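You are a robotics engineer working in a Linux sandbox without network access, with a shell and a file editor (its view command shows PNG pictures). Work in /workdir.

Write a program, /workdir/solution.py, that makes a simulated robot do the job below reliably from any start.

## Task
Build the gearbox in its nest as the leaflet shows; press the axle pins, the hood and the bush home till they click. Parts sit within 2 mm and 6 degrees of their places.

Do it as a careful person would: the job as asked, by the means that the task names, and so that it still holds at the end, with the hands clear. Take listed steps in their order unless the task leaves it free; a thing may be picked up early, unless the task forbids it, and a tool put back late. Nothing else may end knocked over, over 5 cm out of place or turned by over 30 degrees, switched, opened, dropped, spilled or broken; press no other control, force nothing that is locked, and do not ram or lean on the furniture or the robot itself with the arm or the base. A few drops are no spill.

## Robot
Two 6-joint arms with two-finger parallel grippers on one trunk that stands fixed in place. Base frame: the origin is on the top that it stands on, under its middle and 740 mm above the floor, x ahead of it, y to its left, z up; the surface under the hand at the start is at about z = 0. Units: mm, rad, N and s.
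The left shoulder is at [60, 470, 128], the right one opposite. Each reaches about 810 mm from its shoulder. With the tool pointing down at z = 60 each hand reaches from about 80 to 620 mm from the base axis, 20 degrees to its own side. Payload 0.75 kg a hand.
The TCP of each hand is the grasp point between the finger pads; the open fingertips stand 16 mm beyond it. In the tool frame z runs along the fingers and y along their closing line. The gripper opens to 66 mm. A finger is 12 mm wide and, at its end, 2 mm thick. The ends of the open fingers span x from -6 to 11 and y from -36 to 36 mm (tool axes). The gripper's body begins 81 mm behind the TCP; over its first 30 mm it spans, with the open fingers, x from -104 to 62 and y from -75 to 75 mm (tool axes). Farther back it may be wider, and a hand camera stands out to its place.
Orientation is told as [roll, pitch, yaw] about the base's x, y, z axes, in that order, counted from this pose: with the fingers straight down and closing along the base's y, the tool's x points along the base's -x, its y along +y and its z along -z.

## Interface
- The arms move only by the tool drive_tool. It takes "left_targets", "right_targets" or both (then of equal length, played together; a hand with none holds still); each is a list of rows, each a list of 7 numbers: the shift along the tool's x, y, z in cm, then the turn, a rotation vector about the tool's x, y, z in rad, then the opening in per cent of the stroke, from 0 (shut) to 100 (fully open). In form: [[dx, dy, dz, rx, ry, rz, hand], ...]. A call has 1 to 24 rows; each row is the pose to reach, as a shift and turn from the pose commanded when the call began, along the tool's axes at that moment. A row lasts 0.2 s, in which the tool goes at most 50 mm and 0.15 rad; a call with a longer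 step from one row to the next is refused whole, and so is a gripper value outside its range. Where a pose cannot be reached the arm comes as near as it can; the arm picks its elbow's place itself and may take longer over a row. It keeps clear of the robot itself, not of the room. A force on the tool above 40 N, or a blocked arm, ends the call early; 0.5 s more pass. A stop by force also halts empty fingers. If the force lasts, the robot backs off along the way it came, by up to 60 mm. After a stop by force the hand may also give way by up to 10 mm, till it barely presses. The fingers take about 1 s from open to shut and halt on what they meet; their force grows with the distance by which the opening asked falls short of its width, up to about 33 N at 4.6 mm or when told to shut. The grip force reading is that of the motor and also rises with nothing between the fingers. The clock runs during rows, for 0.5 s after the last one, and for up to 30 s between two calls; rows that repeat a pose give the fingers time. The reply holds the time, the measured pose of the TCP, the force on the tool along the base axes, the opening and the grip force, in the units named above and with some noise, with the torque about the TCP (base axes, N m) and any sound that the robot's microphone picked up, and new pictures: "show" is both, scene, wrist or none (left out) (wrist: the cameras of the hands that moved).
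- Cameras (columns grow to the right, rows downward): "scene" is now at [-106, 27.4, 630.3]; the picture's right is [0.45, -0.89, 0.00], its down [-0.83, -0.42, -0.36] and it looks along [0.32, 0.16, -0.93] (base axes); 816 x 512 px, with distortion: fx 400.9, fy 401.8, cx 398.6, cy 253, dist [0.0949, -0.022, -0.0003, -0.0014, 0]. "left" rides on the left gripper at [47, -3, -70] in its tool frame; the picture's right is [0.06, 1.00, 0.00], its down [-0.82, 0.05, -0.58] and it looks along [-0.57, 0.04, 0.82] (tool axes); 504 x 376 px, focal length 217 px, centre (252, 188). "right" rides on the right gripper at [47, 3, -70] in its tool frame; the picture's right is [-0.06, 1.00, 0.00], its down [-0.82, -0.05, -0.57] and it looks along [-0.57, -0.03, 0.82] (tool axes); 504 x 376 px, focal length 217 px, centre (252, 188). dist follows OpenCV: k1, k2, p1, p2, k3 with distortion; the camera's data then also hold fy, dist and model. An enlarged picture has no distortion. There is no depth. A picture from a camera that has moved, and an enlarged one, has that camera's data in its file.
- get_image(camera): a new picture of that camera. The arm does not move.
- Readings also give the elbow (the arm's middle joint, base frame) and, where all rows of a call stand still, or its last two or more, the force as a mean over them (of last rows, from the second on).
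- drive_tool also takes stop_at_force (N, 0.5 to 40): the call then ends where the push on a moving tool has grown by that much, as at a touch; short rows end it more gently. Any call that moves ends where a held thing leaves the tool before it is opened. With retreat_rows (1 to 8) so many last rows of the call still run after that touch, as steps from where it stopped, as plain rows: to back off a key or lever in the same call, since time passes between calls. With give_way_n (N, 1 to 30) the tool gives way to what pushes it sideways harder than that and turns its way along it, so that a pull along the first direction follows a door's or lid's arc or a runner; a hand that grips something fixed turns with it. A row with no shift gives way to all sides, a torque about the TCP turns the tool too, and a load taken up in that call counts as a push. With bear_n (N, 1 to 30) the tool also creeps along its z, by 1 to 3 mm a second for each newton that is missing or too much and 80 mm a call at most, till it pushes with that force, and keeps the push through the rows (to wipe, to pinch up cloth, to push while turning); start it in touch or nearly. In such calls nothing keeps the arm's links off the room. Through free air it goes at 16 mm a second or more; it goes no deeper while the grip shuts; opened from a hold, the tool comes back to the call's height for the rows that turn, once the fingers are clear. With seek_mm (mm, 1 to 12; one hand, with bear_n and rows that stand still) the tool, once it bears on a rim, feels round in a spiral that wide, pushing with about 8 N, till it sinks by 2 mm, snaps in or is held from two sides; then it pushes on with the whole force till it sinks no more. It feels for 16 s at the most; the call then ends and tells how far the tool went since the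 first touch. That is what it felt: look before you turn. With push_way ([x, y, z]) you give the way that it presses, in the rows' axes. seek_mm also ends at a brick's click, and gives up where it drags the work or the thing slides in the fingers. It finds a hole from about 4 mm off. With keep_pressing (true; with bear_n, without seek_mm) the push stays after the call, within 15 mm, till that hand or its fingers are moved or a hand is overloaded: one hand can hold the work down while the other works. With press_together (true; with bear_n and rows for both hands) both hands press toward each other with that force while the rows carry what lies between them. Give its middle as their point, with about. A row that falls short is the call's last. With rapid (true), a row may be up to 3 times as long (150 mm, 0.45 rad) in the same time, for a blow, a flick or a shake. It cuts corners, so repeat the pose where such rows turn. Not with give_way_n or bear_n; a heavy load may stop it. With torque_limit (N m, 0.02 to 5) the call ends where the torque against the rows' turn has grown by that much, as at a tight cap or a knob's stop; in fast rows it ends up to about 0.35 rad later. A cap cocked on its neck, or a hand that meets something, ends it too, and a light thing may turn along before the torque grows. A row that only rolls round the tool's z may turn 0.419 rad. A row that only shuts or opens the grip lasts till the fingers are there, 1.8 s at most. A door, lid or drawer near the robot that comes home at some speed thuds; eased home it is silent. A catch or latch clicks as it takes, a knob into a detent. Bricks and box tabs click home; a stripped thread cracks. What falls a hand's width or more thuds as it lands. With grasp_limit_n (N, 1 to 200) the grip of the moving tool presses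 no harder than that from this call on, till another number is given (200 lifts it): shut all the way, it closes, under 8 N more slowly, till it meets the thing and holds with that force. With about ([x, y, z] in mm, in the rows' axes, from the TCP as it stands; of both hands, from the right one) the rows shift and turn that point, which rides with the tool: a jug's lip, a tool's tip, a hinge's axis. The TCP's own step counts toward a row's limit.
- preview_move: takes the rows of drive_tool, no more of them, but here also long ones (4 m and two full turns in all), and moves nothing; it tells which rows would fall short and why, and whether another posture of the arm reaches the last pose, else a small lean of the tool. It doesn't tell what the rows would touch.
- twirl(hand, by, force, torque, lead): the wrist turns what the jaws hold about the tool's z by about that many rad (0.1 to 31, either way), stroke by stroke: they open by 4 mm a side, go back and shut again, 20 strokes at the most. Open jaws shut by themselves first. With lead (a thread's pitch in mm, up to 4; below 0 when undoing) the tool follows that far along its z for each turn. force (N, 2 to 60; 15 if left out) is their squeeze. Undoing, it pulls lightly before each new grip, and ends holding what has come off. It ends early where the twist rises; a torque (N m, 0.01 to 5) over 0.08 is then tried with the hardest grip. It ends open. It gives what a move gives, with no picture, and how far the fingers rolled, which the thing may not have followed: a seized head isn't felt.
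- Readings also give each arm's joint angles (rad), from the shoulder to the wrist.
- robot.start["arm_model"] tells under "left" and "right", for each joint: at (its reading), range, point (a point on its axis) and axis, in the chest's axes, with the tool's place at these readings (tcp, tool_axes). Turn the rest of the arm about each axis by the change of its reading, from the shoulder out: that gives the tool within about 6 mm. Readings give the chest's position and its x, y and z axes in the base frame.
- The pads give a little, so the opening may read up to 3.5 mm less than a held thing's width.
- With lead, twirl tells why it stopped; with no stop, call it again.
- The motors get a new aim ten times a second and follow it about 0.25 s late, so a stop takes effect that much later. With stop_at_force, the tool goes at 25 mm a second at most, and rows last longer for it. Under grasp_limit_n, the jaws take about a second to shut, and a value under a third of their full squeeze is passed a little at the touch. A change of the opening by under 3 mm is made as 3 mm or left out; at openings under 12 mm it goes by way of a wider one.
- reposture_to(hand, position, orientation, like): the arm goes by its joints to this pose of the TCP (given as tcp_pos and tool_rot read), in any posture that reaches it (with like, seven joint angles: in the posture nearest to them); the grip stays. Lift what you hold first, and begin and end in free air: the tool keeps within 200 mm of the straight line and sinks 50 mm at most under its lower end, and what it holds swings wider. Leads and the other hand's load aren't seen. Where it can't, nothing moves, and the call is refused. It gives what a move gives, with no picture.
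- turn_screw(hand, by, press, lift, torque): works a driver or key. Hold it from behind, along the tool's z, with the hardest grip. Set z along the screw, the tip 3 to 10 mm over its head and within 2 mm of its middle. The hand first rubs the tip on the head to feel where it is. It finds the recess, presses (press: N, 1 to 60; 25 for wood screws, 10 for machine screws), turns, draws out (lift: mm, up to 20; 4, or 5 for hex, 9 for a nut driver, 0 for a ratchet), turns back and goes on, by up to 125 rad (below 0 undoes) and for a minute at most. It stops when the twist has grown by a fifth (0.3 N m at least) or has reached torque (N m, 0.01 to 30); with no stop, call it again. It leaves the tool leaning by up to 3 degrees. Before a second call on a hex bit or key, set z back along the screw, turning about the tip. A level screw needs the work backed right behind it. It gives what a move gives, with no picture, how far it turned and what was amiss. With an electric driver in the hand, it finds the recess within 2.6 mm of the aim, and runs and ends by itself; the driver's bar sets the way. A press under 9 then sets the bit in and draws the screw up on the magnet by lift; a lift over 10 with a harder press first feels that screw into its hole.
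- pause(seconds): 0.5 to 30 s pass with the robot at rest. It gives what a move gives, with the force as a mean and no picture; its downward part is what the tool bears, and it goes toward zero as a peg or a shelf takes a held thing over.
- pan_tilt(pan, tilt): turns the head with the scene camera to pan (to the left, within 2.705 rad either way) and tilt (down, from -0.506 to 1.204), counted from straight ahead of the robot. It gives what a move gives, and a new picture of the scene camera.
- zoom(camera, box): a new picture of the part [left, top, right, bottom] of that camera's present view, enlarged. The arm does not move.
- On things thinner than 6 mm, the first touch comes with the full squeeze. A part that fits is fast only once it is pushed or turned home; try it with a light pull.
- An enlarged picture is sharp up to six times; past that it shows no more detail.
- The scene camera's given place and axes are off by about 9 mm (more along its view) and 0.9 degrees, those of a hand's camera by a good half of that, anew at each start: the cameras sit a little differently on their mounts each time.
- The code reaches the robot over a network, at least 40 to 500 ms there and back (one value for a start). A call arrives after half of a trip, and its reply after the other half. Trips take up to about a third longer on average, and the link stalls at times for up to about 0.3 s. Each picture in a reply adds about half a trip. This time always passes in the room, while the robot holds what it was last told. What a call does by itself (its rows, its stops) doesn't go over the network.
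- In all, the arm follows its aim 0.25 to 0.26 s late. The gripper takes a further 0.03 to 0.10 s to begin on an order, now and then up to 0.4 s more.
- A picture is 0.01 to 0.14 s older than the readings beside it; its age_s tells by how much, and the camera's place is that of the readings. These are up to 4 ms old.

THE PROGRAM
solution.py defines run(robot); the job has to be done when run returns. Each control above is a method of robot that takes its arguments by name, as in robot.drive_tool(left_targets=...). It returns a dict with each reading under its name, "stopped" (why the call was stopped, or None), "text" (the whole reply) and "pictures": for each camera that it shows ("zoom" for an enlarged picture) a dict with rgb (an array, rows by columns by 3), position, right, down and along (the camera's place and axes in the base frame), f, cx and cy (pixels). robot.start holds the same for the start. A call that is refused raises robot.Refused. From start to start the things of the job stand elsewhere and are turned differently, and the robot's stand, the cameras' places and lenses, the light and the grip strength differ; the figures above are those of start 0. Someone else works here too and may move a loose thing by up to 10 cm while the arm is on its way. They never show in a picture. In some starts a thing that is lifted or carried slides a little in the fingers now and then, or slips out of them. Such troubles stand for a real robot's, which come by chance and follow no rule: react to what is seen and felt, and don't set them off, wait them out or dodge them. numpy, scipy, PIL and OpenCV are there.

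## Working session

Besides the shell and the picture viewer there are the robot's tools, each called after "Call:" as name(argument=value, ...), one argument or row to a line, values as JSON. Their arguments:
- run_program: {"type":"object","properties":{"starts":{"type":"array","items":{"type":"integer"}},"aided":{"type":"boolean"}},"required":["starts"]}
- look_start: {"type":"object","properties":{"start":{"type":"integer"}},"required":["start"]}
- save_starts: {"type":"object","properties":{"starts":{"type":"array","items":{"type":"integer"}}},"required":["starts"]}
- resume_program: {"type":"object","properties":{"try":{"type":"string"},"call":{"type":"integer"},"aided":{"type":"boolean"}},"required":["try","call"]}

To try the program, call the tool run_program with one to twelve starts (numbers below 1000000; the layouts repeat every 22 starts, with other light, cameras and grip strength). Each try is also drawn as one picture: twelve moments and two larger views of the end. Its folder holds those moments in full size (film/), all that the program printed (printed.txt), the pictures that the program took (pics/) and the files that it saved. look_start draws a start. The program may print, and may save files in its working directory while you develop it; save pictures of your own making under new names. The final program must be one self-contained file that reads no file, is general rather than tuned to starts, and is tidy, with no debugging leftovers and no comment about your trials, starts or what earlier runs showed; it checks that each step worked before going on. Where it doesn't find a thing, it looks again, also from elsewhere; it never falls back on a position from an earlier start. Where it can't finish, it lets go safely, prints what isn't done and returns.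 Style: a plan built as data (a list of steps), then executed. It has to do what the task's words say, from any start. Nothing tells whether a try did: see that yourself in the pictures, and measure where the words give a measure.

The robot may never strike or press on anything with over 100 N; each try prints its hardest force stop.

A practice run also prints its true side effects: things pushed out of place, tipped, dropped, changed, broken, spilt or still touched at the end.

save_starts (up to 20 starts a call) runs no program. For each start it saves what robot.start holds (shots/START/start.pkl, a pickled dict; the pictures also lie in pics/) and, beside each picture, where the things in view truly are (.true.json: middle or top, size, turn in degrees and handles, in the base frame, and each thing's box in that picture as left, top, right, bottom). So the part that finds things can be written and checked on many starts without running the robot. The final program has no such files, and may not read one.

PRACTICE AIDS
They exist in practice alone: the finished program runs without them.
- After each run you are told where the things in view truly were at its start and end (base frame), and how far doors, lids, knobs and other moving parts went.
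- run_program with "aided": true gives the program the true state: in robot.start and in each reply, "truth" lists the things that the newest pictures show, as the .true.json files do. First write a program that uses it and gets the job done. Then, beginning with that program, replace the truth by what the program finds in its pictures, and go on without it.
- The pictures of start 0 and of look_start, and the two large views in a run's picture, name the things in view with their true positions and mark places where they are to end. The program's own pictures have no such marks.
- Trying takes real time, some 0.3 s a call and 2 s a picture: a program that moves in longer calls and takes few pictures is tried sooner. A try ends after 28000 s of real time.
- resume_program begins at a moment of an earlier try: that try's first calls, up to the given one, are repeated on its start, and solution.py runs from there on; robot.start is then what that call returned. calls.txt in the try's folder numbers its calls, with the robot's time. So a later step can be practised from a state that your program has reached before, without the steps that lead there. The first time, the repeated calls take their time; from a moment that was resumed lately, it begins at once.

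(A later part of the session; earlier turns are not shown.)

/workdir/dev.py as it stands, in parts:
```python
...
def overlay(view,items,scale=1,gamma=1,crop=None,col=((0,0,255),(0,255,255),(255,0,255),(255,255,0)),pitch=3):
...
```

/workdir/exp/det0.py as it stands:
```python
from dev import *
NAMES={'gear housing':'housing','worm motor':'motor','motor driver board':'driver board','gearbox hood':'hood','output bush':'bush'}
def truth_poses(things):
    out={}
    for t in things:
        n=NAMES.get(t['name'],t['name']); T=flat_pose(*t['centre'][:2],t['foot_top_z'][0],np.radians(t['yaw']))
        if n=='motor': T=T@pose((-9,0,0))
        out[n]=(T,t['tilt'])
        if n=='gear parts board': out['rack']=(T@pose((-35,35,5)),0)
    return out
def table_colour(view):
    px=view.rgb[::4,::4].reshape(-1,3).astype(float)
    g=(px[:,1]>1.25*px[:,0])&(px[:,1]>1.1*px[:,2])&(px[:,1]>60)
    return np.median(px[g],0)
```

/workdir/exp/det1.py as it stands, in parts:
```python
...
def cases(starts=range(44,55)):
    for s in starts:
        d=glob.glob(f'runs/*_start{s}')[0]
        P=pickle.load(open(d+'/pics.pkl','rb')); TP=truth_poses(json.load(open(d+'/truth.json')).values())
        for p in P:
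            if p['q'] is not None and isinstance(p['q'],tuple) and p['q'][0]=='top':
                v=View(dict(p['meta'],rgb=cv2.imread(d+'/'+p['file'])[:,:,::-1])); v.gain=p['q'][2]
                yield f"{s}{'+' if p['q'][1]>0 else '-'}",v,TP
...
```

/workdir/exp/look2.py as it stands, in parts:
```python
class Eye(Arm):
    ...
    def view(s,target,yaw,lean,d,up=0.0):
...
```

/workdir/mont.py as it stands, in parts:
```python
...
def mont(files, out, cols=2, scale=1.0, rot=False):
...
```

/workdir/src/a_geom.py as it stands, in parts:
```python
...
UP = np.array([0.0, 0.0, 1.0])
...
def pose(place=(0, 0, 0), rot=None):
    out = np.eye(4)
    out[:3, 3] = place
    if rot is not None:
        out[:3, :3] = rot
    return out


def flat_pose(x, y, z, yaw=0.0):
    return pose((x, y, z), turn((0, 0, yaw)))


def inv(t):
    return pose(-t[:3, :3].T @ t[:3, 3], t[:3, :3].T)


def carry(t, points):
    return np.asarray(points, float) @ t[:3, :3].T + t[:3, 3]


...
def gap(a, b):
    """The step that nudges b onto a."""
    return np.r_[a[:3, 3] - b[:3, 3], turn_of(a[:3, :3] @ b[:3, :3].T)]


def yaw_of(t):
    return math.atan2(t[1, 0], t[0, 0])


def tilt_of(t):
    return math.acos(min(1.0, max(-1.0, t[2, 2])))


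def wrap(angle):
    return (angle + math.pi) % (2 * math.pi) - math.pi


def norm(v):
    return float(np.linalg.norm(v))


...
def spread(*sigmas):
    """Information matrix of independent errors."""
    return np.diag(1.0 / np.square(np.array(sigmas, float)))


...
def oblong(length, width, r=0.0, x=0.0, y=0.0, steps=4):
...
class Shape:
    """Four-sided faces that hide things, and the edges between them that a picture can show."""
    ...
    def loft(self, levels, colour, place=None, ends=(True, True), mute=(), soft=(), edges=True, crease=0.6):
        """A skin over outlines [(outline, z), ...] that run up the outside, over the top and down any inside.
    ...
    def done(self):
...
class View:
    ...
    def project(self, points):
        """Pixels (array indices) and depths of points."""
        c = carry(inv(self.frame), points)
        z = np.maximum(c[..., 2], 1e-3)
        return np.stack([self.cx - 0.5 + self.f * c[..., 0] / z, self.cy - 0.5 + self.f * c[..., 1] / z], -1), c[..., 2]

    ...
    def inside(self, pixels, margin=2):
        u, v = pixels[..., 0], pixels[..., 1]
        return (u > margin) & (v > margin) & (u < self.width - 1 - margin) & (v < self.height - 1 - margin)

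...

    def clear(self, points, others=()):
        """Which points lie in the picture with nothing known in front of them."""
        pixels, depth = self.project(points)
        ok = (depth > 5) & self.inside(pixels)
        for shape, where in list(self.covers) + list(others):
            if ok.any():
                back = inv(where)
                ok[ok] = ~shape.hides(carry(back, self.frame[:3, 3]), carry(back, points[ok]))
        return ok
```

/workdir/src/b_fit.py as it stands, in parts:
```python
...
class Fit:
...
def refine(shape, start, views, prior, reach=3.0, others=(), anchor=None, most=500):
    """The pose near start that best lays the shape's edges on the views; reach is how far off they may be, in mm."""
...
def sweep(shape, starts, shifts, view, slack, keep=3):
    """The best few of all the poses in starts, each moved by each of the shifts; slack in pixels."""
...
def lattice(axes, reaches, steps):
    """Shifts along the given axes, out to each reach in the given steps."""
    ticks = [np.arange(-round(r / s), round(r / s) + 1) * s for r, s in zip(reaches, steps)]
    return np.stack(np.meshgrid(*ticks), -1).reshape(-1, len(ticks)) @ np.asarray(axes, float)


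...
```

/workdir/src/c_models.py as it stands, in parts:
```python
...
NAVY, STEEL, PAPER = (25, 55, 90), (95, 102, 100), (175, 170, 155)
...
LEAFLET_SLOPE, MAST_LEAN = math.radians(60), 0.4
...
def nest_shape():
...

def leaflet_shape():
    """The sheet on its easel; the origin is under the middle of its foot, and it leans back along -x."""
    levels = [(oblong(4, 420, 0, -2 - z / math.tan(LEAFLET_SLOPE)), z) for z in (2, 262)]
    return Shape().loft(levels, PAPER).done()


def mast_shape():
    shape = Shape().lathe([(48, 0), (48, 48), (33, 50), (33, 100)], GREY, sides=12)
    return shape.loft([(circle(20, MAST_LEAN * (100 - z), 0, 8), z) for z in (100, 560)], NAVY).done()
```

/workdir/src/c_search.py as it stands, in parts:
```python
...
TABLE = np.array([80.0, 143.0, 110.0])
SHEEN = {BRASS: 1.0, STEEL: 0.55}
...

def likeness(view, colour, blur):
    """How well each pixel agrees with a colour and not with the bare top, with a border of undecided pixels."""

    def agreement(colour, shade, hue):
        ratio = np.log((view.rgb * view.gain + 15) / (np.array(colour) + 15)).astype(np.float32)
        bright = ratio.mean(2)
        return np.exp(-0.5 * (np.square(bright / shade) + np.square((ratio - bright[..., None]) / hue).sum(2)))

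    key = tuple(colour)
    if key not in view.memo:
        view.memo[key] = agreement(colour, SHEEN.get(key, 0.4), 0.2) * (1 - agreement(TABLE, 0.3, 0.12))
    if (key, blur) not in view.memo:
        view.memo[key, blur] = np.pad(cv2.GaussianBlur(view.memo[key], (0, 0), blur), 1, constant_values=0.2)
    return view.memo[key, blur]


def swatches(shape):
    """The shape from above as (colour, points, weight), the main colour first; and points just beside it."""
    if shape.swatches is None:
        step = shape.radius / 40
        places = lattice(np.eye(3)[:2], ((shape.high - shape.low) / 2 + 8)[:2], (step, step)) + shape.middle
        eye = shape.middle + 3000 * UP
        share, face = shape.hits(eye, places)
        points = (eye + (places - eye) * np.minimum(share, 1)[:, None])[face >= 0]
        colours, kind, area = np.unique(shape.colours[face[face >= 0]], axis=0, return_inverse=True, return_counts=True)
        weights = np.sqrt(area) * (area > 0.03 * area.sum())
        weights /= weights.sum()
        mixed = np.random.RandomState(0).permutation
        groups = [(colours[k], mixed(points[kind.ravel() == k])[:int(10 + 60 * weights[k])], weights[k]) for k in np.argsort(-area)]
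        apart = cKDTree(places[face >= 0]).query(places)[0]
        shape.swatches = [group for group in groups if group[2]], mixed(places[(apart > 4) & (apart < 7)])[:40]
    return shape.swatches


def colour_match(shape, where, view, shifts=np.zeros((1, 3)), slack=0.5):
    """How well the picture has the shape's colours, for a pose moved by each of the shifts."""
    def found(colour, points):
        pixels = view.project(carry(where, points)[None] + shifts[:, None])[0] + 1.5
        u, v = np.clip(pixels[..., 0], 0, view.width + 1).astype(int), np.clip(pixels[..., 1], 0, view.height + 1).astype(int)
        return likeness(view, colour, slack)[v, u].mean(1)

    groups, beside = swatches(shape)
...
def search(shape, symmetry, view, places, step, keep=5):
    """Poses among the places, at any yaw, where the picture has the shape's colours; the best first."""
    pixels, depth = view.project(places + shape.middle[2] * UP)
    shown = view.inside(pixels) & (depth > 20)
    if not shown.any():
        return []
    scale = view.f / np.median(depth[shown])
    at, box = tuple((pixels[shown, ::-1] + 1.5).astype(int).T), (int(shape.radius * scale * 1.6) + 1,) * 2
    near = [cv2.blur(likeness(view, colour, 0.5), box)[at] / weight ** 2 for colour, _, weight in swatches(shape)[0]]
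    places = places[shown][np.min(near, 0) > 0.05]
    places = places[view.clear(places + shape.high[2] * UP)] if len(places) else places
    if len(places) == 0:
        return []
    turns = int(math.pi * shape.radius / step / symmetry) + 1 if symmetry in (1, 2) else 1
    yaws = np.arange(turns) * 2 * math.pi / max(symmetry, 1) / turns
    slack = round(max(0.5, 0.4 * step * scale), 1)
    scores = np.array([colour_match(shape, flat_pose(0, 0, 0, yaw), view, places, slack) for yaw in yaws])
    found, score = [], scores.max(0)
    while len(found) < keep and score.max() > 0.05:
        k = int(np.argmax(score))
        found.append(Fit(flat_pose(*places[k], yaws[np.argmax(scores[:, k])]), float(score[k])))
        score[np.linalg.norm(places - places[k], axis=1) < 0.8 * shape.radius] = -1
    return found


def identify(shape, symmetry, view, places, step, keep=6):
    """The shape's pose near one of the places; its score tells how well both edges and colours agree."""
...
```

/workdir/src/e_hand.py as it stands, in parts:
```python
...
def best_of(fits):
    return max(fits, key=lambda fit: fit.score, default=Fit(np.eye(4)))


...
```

View /workdir/v/a.png

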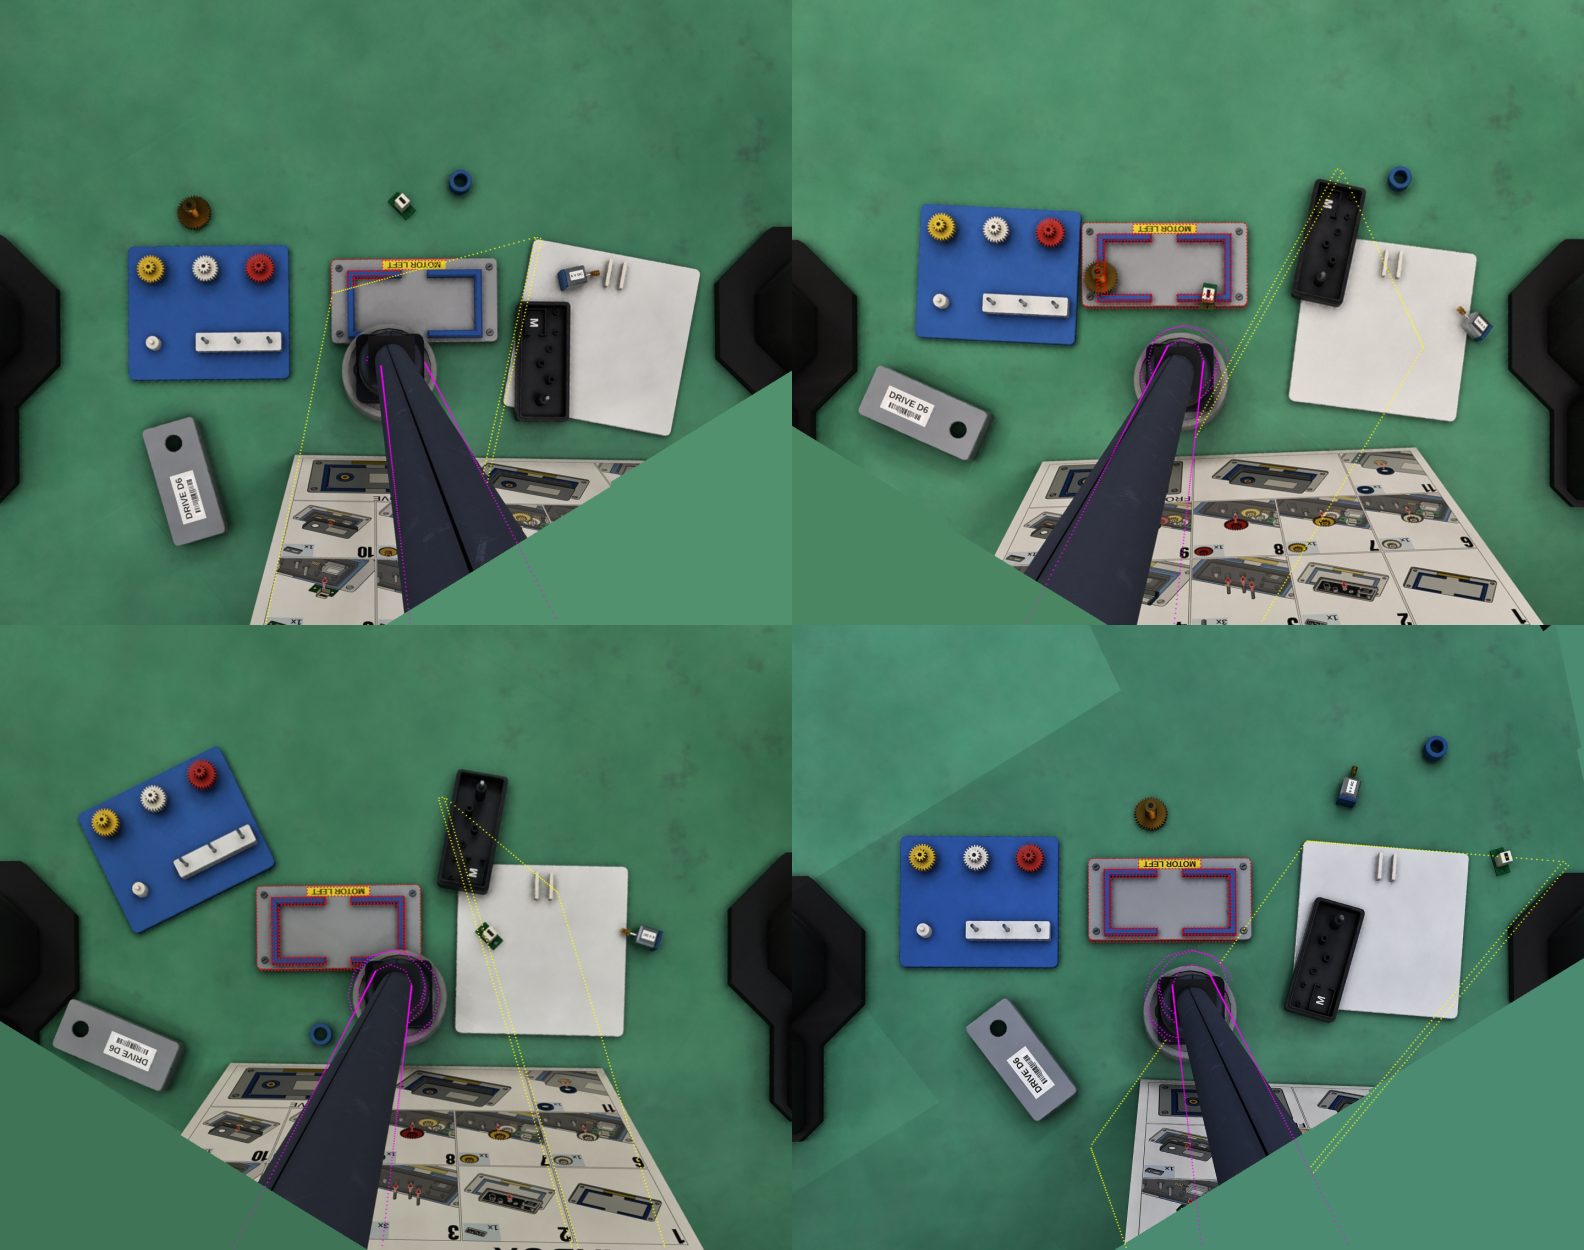

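```bash
cd /workdir && python3 - <<'E'
s=open('src/c_models.py').read()
a=s.index('def leaflet_shape'); b=s.index('def mast_shape')
s=s[:a]+'''def leaflet_shape(height):
    """The sheet on its easel up to a height; the origin is under the middle of its foot, and it leans back along -x."""
    levels = [(oblong(1, 420, 0, -z / math.tan(LEAFLET_SLOPE)), z) for z in (4, height)]
    return Shape().loft(levels, PAPER, mute=(1,)).done()


'''+s[b:]
open('src/c_models.py','w').write(s)
E
cat > /tmp/t.py <<'E'
from det1 import *
N=nest_shape(); LF=leaflet_shape(130); M=mast_shape(); ims=[]
C=list(cases())
for k in range(0,len(C),2):
    views=[C[k][1],C[k+1][1]]; t0=time.time()
    for v in views:
        f=identify(N,1,v,lattice(np.eye(3)[:2],(200,250),(7,7))+[130,0,0],7,1)[0]
        x,y=f.pose[:2,3]; tr=min([(130,20),(80,-30),(80,70),(130,-30)],key=lambda t:norm(np.array(t)-[x,y]))
        v.frame=flat_pose(*tr,0,np.pi/2)@inv(flat_pose(*f.pose[:3,3],yaw_of(f.pose)))@v.frame
    starts=[flat_pose(-100,y,0,a) for y in(-200,0,200) for a in np.arange(-4,5)*0.025]
    c=[T for v in views for T in sweep(LF,starts,lattice(np.eye(3)[:2],(80,100),(2.5,2.5)),v,6,4)]
    fs=[refine(LF,T,views,spread(20,20,1,.005,.005,.05),6) for T in c]
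    for f in fs: f.c=max(colour_match(LF,f.pose,v)[0] for v in views)
    fs.sort(key=lambda f:-f.score*f.c); g=fs[0]
    print(C[k][0],[(x.pose[:3,3].round().tolist(),round(np.degrees(yaw_of(x.pose))),round(x.score,2),round(x.c,2)) for x in [g]+[f for f in fs if norm(gap(f.pose,g.pose)[:2])>15][:1]],round(time.time()-t0,1),flush=True)
    ims.append(cv2.resize(overlay(views[1],[(leaflet_shape(262),g.pose)])[650:],None,fx=.4,fy=.4,interpolation=cv2.INTER_AREA))
mont(ims,'v/a.png',3)
E
./r /tmp/t.py | sed 's/np.float64//g'
```

```text
44+ [([-88.0, -106.0, 1.0], -1, (0.65), (0.33)), ([-91.0, -193.0, -1.0], -1, (0.56), (0.28))] 7.1
45+ [([-75.0, -52.0, -1.0], 2, (0.83), (0.38)), ([-126.0, -87.0, 1.0], 2, (0.53), (0.38))] 7.2
46+ [([-70.0, -15.0, -2.0], -2, (0.78), (0.34))] 7.5
47+ [([-75.0, -155.0, -1.0], -2, (0.6), (0.32)), ([-126.0, -188.0, 2.0], -2, (0.41), (0.29))] 7.5
48+ [([-74.0, -115.0, -1.0], -4, (0.54), (0.34)), ([-125.0, -194.0, 0.0], -3, (0.46), (0.29))] 7.5
49+ [([-70.0, -96.0, -1.0], -1, (0.77), (0.28)), ([-180.0, -185.0, -0.0], -1, (0.54), (0.23))] 7.5
50+ [([-76.0, -53.0, -1.0], 4, (0.68), (0.32)), ([-119.0, -207.0, -1.0], 2, (0.32), (0.39))] 7.4
51+ [([-122.0, -208.0, -1.0], -1, (0.58), (0.43)), ([-28.0, -203.0, -0.0], 0, (0.41), (0.08))] 6.9
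52+ [([-129.0, -193.0, -0.0], -1, (0.35), (0.4)), ([-82.0, -157.0, -0.0], 0, (0.47), (0.29))] 7.6
53+ [([-67.0, -167.0, -1.0], -2, (0.61), (0.3)), ([-66.0, -216.0, -0.0], -2, (0.65), (0.27))] 7.4
54+ [([-83.0, -72.0, -1.0], 1, (0.68), (0.33)), ([-132.0, -111.0, -1.0], 1, (0.4), (0.4))] 7.0
```

View /workdir/v/a.png

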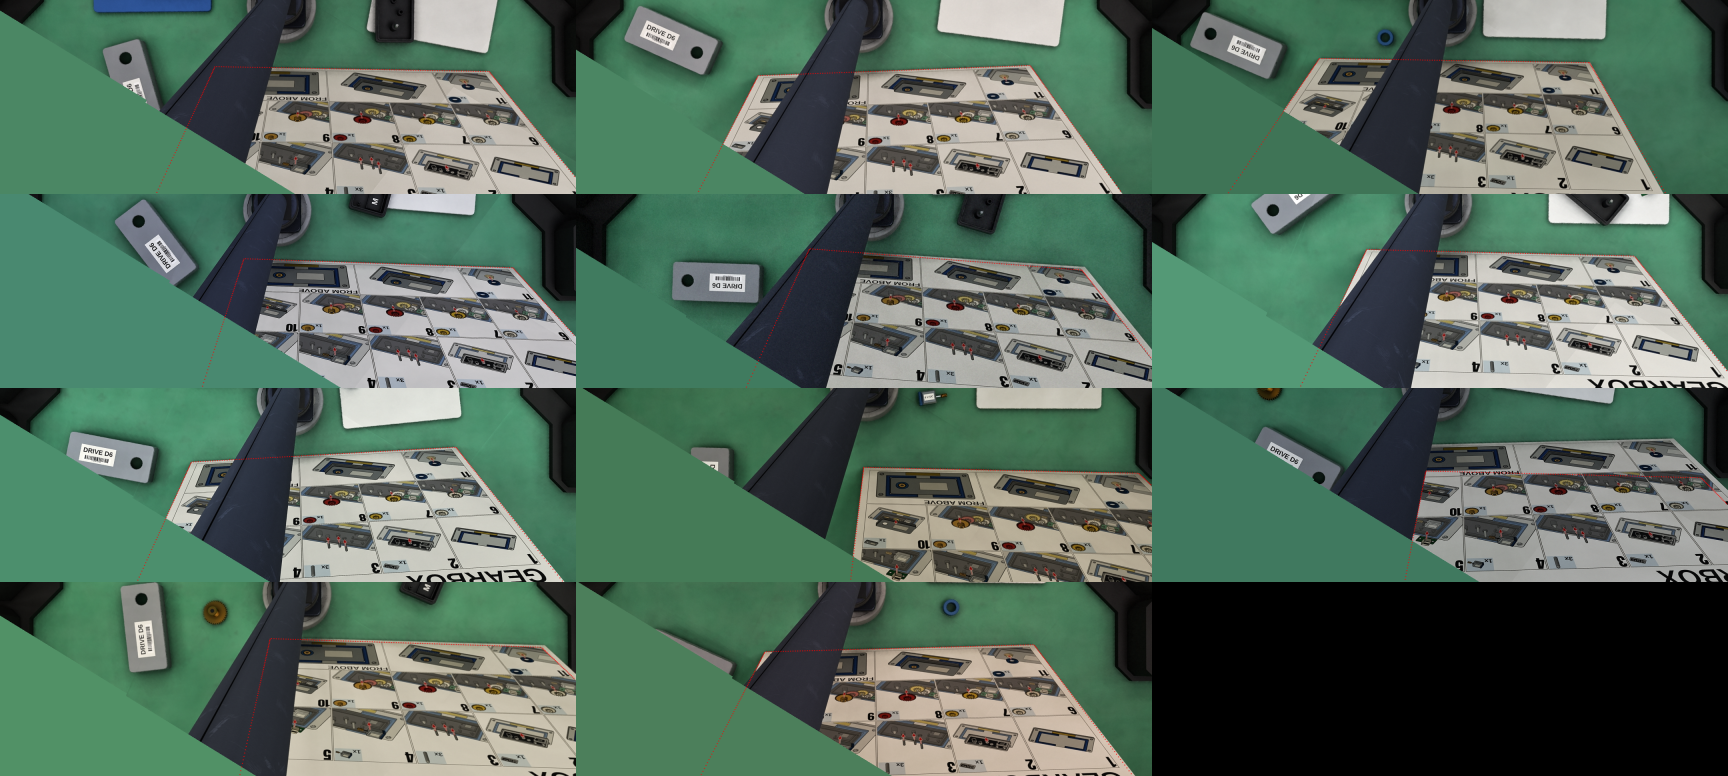

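```bash
cd /workdir && python3 - <<'E'
s=open('src/c_models.py').read()
a=s.index('def leaflet_shape'); b=s.index('def mast_shape')
s=s[:a]+'''def leaflet_shape():
    """The sheet on its easel; the origin is under the middle of its foot, and it leans back along -x."""
    return Shape().loft([(oblong(6, 430, 0, -z / math.tan(LEAFLET_SLOPE)), z) for z in (0, 265)], PAPER).done()


'''+s[b:]
open('src/c_models.py','w').write(s)
s=open('src/c_search.py').read()
a=s.index('def likeness'); b=s.index('def swatches')
s=s[:a]+'''def agreement(view, colour, shade, hue):
    """How well each pixel agrees with a colour, from 0 to 1; shade and hue are the tolerances."""
    ratio = np.log((view.rgb * view.gain + 15) / (np.array(colour) + 15)).astype(np.float32)
    bright = ratio.mean(2)
    return np.exp(-0.5 * (np.square(bright / shade) + np.square((ratio - bright[..., None]) / hue).sum(2)))


def likeness(view, colour, blur):
    """The blurred agreement with a colour, where the picture does not show the bare top."""
    key = tuple(colour)
    if "bare" not in view.memo:
        view.memo["bare"] = agreement(view, TABLE, 0.3, 0.12)
    if key not in view.memo:
        view.memo[key] = agreement(view, colour, SHEEN.get(key, 0.4), 0.2) * (1 - view.memo["bare"])
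    if (key, blur) not in view.memo:
        view.memo[key, blur] = cv2.GaussianBlur(view.memo[key], (0, 0), blur)
    return view.memo[key, blur]


'''+s[b:]
s=s.replace('''        pixels = view.project(carry(where, points)[None] + shifts[:, None])[0] + 1.5
        u, v = np.clip(pixels[..., 0], 0, view.width + 1).astype(int), np.clip(pixels[..., 1], 0, view.height + 1).astype(int)
        return likeness(view, colour, slack)[v, u].mean(1)
''','''        return view.lookup(likeness(view, colour, slack), carry(where, points)[None] + shifts[:, None], 0.2).mean(1)
''')
s=s.replace('''    at, box = tuple((pixels[shown, ::-1] + 1.5).astype(int).T), (int(shape.radius * scale * 1.6) + 1,) * 2
    near = [cv2.blur(likeness(view, colour, 0.5), box)[at] / weight ** 2 for colour, _, weight in swatches(shape)[0]]
    places = places[shown][np.min(near, 0) > 0.05]
''','''    places, box = places[shown], (int(shape.radius * scale * 1.6) + 1,) * 2
    for colour, _, weight in swatches(shape)[0]:
        places = places[view.lookup(cv2.blur(likeness(view, colour, 0.5), box), places + shape.middle[2] * UP) > 0.05 * weight ** 2]
''')
open('src/c_search.py','w').write(s)
s=open('src/a_geom.py').read()
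s=s.replace('''    def clear(self, points''','''    def lookup(self, image, points, beyond=0.0):
        """The values that a map of this picture's size has where the points show."""
        pixels = self.project(points)[0] + 0.5
        u, v = np.clip(pixels[..., 0], 0, self.width - 1).astype(int), np.clip(pixels[..., 1], 0, self.height - 1).astype(int)
        return np.where(self.inside(pixels, 0), image[v, u], beyond)

    def clear(self, points''')
open('src/a_geom.py','w').write(s)
E
cat >> src/e_head.py <<'E'


def find_leaflet(views):
    """Where the leaflet stands: the place with the most paper inside its outline and the most bare top outside it."""
    foot = [(0, y, 3, 1, 0, 0) for y in np.linspace(-200, 200, 24)]
    sides = [(-z / math.tan(LEAFLET_SLOPE), s * 210, z, 0, s, 0) for z in np.linspace(10, 150, 12) for s in (1, -1)]
    rim = np.array(foot + sides)
    shifts = lattice(np.eye(3)[:2], (90, 330), (4, 5)) + [-110, 0, 0]
    maps = [(view, likeness(view, PAPER, 2), agreement(view, TABLE, 0.8, 0.15)) for view in views]
    fits = []
    for yaw in np.radians(np.arange(-12, 13, 1.5)):
        inner, outer = (carry(flat_pose(0, 0, 0, yaw), rim[:, :3] + d * rim[:, 3:])[None] + shifts[:, None] for d in (-4, 5))
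        score = sum((view.lookup(paper, inner) * view.lookup(bare, outer)).mean(1) for view, paper, bare in maps)
        fits.append(Fit(flat_pose(*shifts[np.argmax(score)], yaw), score.max()))
    return best_of(fits)
E
cat > /tmp/t.py <<'E'
from det1 import *
N=nest_shape(); LF=leaflet_shape(); M=mast_shape(); ims=[]
C=list(cases())
for k in range(0,len(C),2):
    views=[C[k][1],C[k+1][1]]
    for v in views:
        f=identify(N,1,v,lattice(np.eye(3)[:2],(200,250),(7,7))+[130,0,0],7,1)[0]
        x,y=f.pose[:2,3]; tr=min([(130,20),(80,-30),(80,70),(130,-30)],key=lambda t:norm(np.array(t)-[x,y]))
        v.frame=flat_pose(*tr,0,np.pi/2)@inv(flat_pose(*f.pose[:3,3],yaw_of(f.pose)))@v.frame
    t0=time.time(); x=find_leaflet(views); out=[]
    t1=time.time()
    for v in views: v.covers=[(LF,x.pose),(M,np.eye(4))]
    for n,(sh,sym) in SH.items():
        T=C[k][2][n][0]; step=max(2.,sh.radius/12); z=13 if n in('white gear','red gear','yellow gear') else 3
        v=views[int(T[1,3]<0)]
        fs=identify(sh,sym,v,lattice(np.eye(3)[:2],(330,420),(step,step))+[80,0,z],step)
        ok=lambda f:norm(gap(f.pose,T)[:2])<15 and (sym not in(1,2) or abs(wrap((yaw_of(f.pose)-yaw_of(T))*sym))<.5)
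        a=best_of(f for f in fs if ok(f)); b=best_of(f for f in fs if not ok(f))
        out.append(f"{n[:4]} {a.score:.2f}/{b.score:.2f} {norm(gap(a.pose,T)[:2]):.0f},{gap(a.pose,T)[2]:.0f},{np.degrees(tilt_of(a.pose))-C[k][2][n][1]:.0f}"+(' !!' if b.score>a.score*.9 else ''))
    print(C[k][0],x.pose[:2,3].round(),round(np.degrees(yaw_of(x.pose))),round(x.score,2),round(t1-t0),round(time.time()-t1),'|'.join(out),flush=True)
E
./r /tmp/t.py | sed 's/np.float64//g'
```

```text
44+ [ -90. -105.] -2 0.9 1 12 hous 0.54/0.23 1,-4,4|moto 0.35/0.19 1,0,2|driv 0.64/0.17 2,3,1|outp 0.41/0.19 3,3,2|hood 0.77/0.51 1,-4,1|bush 0.75/0.23 2,1,3|whit 0.61/0.22 1,-3,2|yell 0.51/0.14 1,-3,2|red  0.43/0.12 1,-2,2|rack 0.91/0.43 3,-8,5
45+ [-78. -55.] 2 1.27 1 12 hous 0.62/0.15 2,-4,1|moto 0.45/0.25 3,2,-1|driv 0.56/0.15 3,-8,1|outp 0.46/0.18 4,-11,1|hood 0.82/0.49 1,-1,0|bush 0.74/0.21 2,2,3|whit 0.28/0.20 3,-1,5|yell 0.43/0.14 4,-4,4|red  0.39/0.13 2,-4,2|rack 0.92/0.42 4,-8,4
46+ [-70. -15.] -2 1.35 1 13 hous 0.61/0.14 2,7,-0|moto 0.47/0.16 3,5,-1|driv 0.65/0.16 0,-5,1|outp 0.46/0.19 2,3,0|hood 0.78/0.50 3,-3,1|bush 0.77/0.20 2,-1,10|whit 0.56/0.20 3,-2,0|yell 0.50/0.11 3,-1,1|red  0.38/0.11 4,-2,3|rack 0.93/0.39 1,0,2
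47+ [ -74. -155.] -3 0.77 1 13 hous 0.65/0.23 1,0,3|moto 0.57/0.25 1,-3,2|driv 0.60/0.15 6,2,1|outp 0.53/0.20 1,1,1|hood 0.79/0.54 5,-8,7|bush 0.76/0.23 6,1,4|whit 0.69/0.20 1,-2,1|yell 0.58/0.17 1,-2,1|red  0.50/0.14 1,-0,1|rack 0.90/0.50 4,-7,1
```

```bash
cd /workdir && free -g | head -2; sed -i 's/^for k in range(0,len(C),2):/for k in range(8,len(C),2):\n    for c in C: c[1].memo={}/' /tmp/t.py; ./r /tmp/t.py | sed 's/np.float64//g'; ./r - <<'E'
import resource
from det1 import *
t,v,TP=next(cases()); identify(*SH['housing'],v,lattice(np.eye(3)[:2],(330,420),(6,6))+[80,0,3],6);identify(*SH['motor'],v,lattice(np.eye(3)[:2],(330,420),(2,2))+[80,0,3],2)
print(resource.getrusage(0).ru_maxrss/1e3,{str(k)[:30]:(m.dtype,m.shape) if hasattr(m,'shape') else (m[0].dtype,m[0].shape) for k,m in v.memo.items()})
E
```

```text
               total        used        free      shared  buff/cache   available
Mem:               3           0           3           0           0           3
48+ [ -74. -115.] -3 0.87 1 13 hous 0.62/0.21 1,3,3|moto 0.57/0.19 1,4,1|driv 0.65/0.19 3,3,2|outp 0.47/0.18 2,4,1|hood 0.81/0.50 1,-10,2|bush 0.71/0.22 1,4,3|whit 0.61/0.20 0,-4,2|yell 0.45/0.13 2,-5,1|red  0.43/0.13 1,-2,1|rack 0.85/0.37 7,-16,16
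49+ [-70. -95.] -2 1.27 1 12 hous 0.63/0.20 2,-5,1|moto 0.52/0.20 1,-2,3|driv 0.54/0.17 2,-4,1|outp 0.50/0.18 4,-4,-1|hood 0.80/0.51 2,-4,0|bush 0.67/0.22 3,3,4|whit 0.27/0.21 9,3,6|yell 0.45/0.21 2,-4,1|red  0.39/0.12 2,-1,4|rack 0.93/0.49 4,-7,2
50+ [-78. -55.] 3 1.26 1 12 hous 0.52/0.16 3,-6,1|moto 0.58/0.21 4,-2,2|driv 0.73/0.20 2,-6,1|outp 0.48/0.19 6,2,3|hood 0.83/0.52 2,-3,1|bush 0.71/0.20 4,2,4|whit 0.61/0.23 1,-2,2|yell 0.49/0.15 2,-4,0|red  0.44/0.14 1,-2,2|rack 0.92/0.41 3,-6,0
51+ [-122. -205.] 0 0.82 1 13 hous 0.28/0.17 4,2,7|moto 0.50/0.18 1,1,2|driv 0.61/0.20 1,6,1|outp 0.47/0.18 2,4,1|hood 0.79/0.38 2,-2,2|bush 0.79/0.19 0,3,2|whit 0.62/0.19 2,-1,2|yell 0.56/0.16 3,-2,2|red  0.46/0.13 3,-3,1|rack 0.91/0.44 1,-1,2
52+ [ -82. -160.] 0 0.75 1 13 hous 0.56/0.16 2,-1,1|moto 0.60/0.18 1,-0,2|driv 0.56/0.17 2,4,-3|outp 0.54/0.18 0,5,1|hood 0.76/0.49 1,0,3|bush 0.76/0.26 1,3,1|whit 0.65/0.21 5,-1,2|yell 0.54/0.14 7,-1,1|red  0.49/0.15 3,0,1|rack 0.90/0.42 3,-0,2
53+ [ -66. -165.] -2 0.78 1 14 hous 0.59/0.25 0,3,4|moto 0.49/0.19 5,-3,5|driv 0.40/0.18 3,-4,-12|outp 0.46/0.18 1,-1,2|hood 0.77/0.49 1,-5,1|bush 0.75/0.22 2,-1,4|whit 0.40/0.18 2,-2,7|yell 0.48/0.12 1,-6,3|red  0.41/0.13 1,-3,1|rack 0.89/0.35 4,-11,3
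54+ [-82. -70.] 2 1.03 1 14 hous 0.52/0.15 1,-3,1|moto 0.33/0.22 4,1,1|driv 0.69/0.16 2,-5,2|outp 0.43/0.17 2,1,-1|hood 0.76/0.49 4,-3,6|bush 0.73/0.18 2,-0,13|whit 0.56/0.21 3,-3,1|yell 0.51/0.15 3,-3,1|red  0.43/0.12 2,-3,1|rack 0.93/0.45 2,-3,1
585.888 {'bare': (dtype('float32'), (1136, 1440)), '(np.float64(30.0), np.float64(': (dtype('float32'), (1136, 1440)), '((np.float64(30.0), np.float64': (dtype('float32'), (1136, 1440)), "('edges', 4)": (dtype('float32'), (8, 854, 1082)), '0': (dtype('float32'), (1136, 1440, 3)), "('edges', 3)": (dtype('float32'), (8, 1138, 1442)), '(np.float64(95.0), np.float64(': (dtype('float32'), (1136, 1440)), '((np.float64(95.0), np.float64': (dtype('float32'), (1136, 1440)), '(np.float64(215.0), np.float64': (dtype('float32'), (1136, 1440)), '((np.float64(215.0), np.float6': (dtype('float32'), (1136, 1440)), '(np.float64(25.0), np.float64(': (dtype('float32'), (1136, 1440)), '((np.float64(25.0), np.float64': (dtype('float32'), (1136, 1440)), '(np.float64(80.0), np.float64(': (dtype('float32'), (1136, 1440)), '((np.float64(80.0), np.float64': (dtype('float32'), (1136, 1440)), "('edges', 2)": (dtype('float32'), (8, 1138, 1442))}
```

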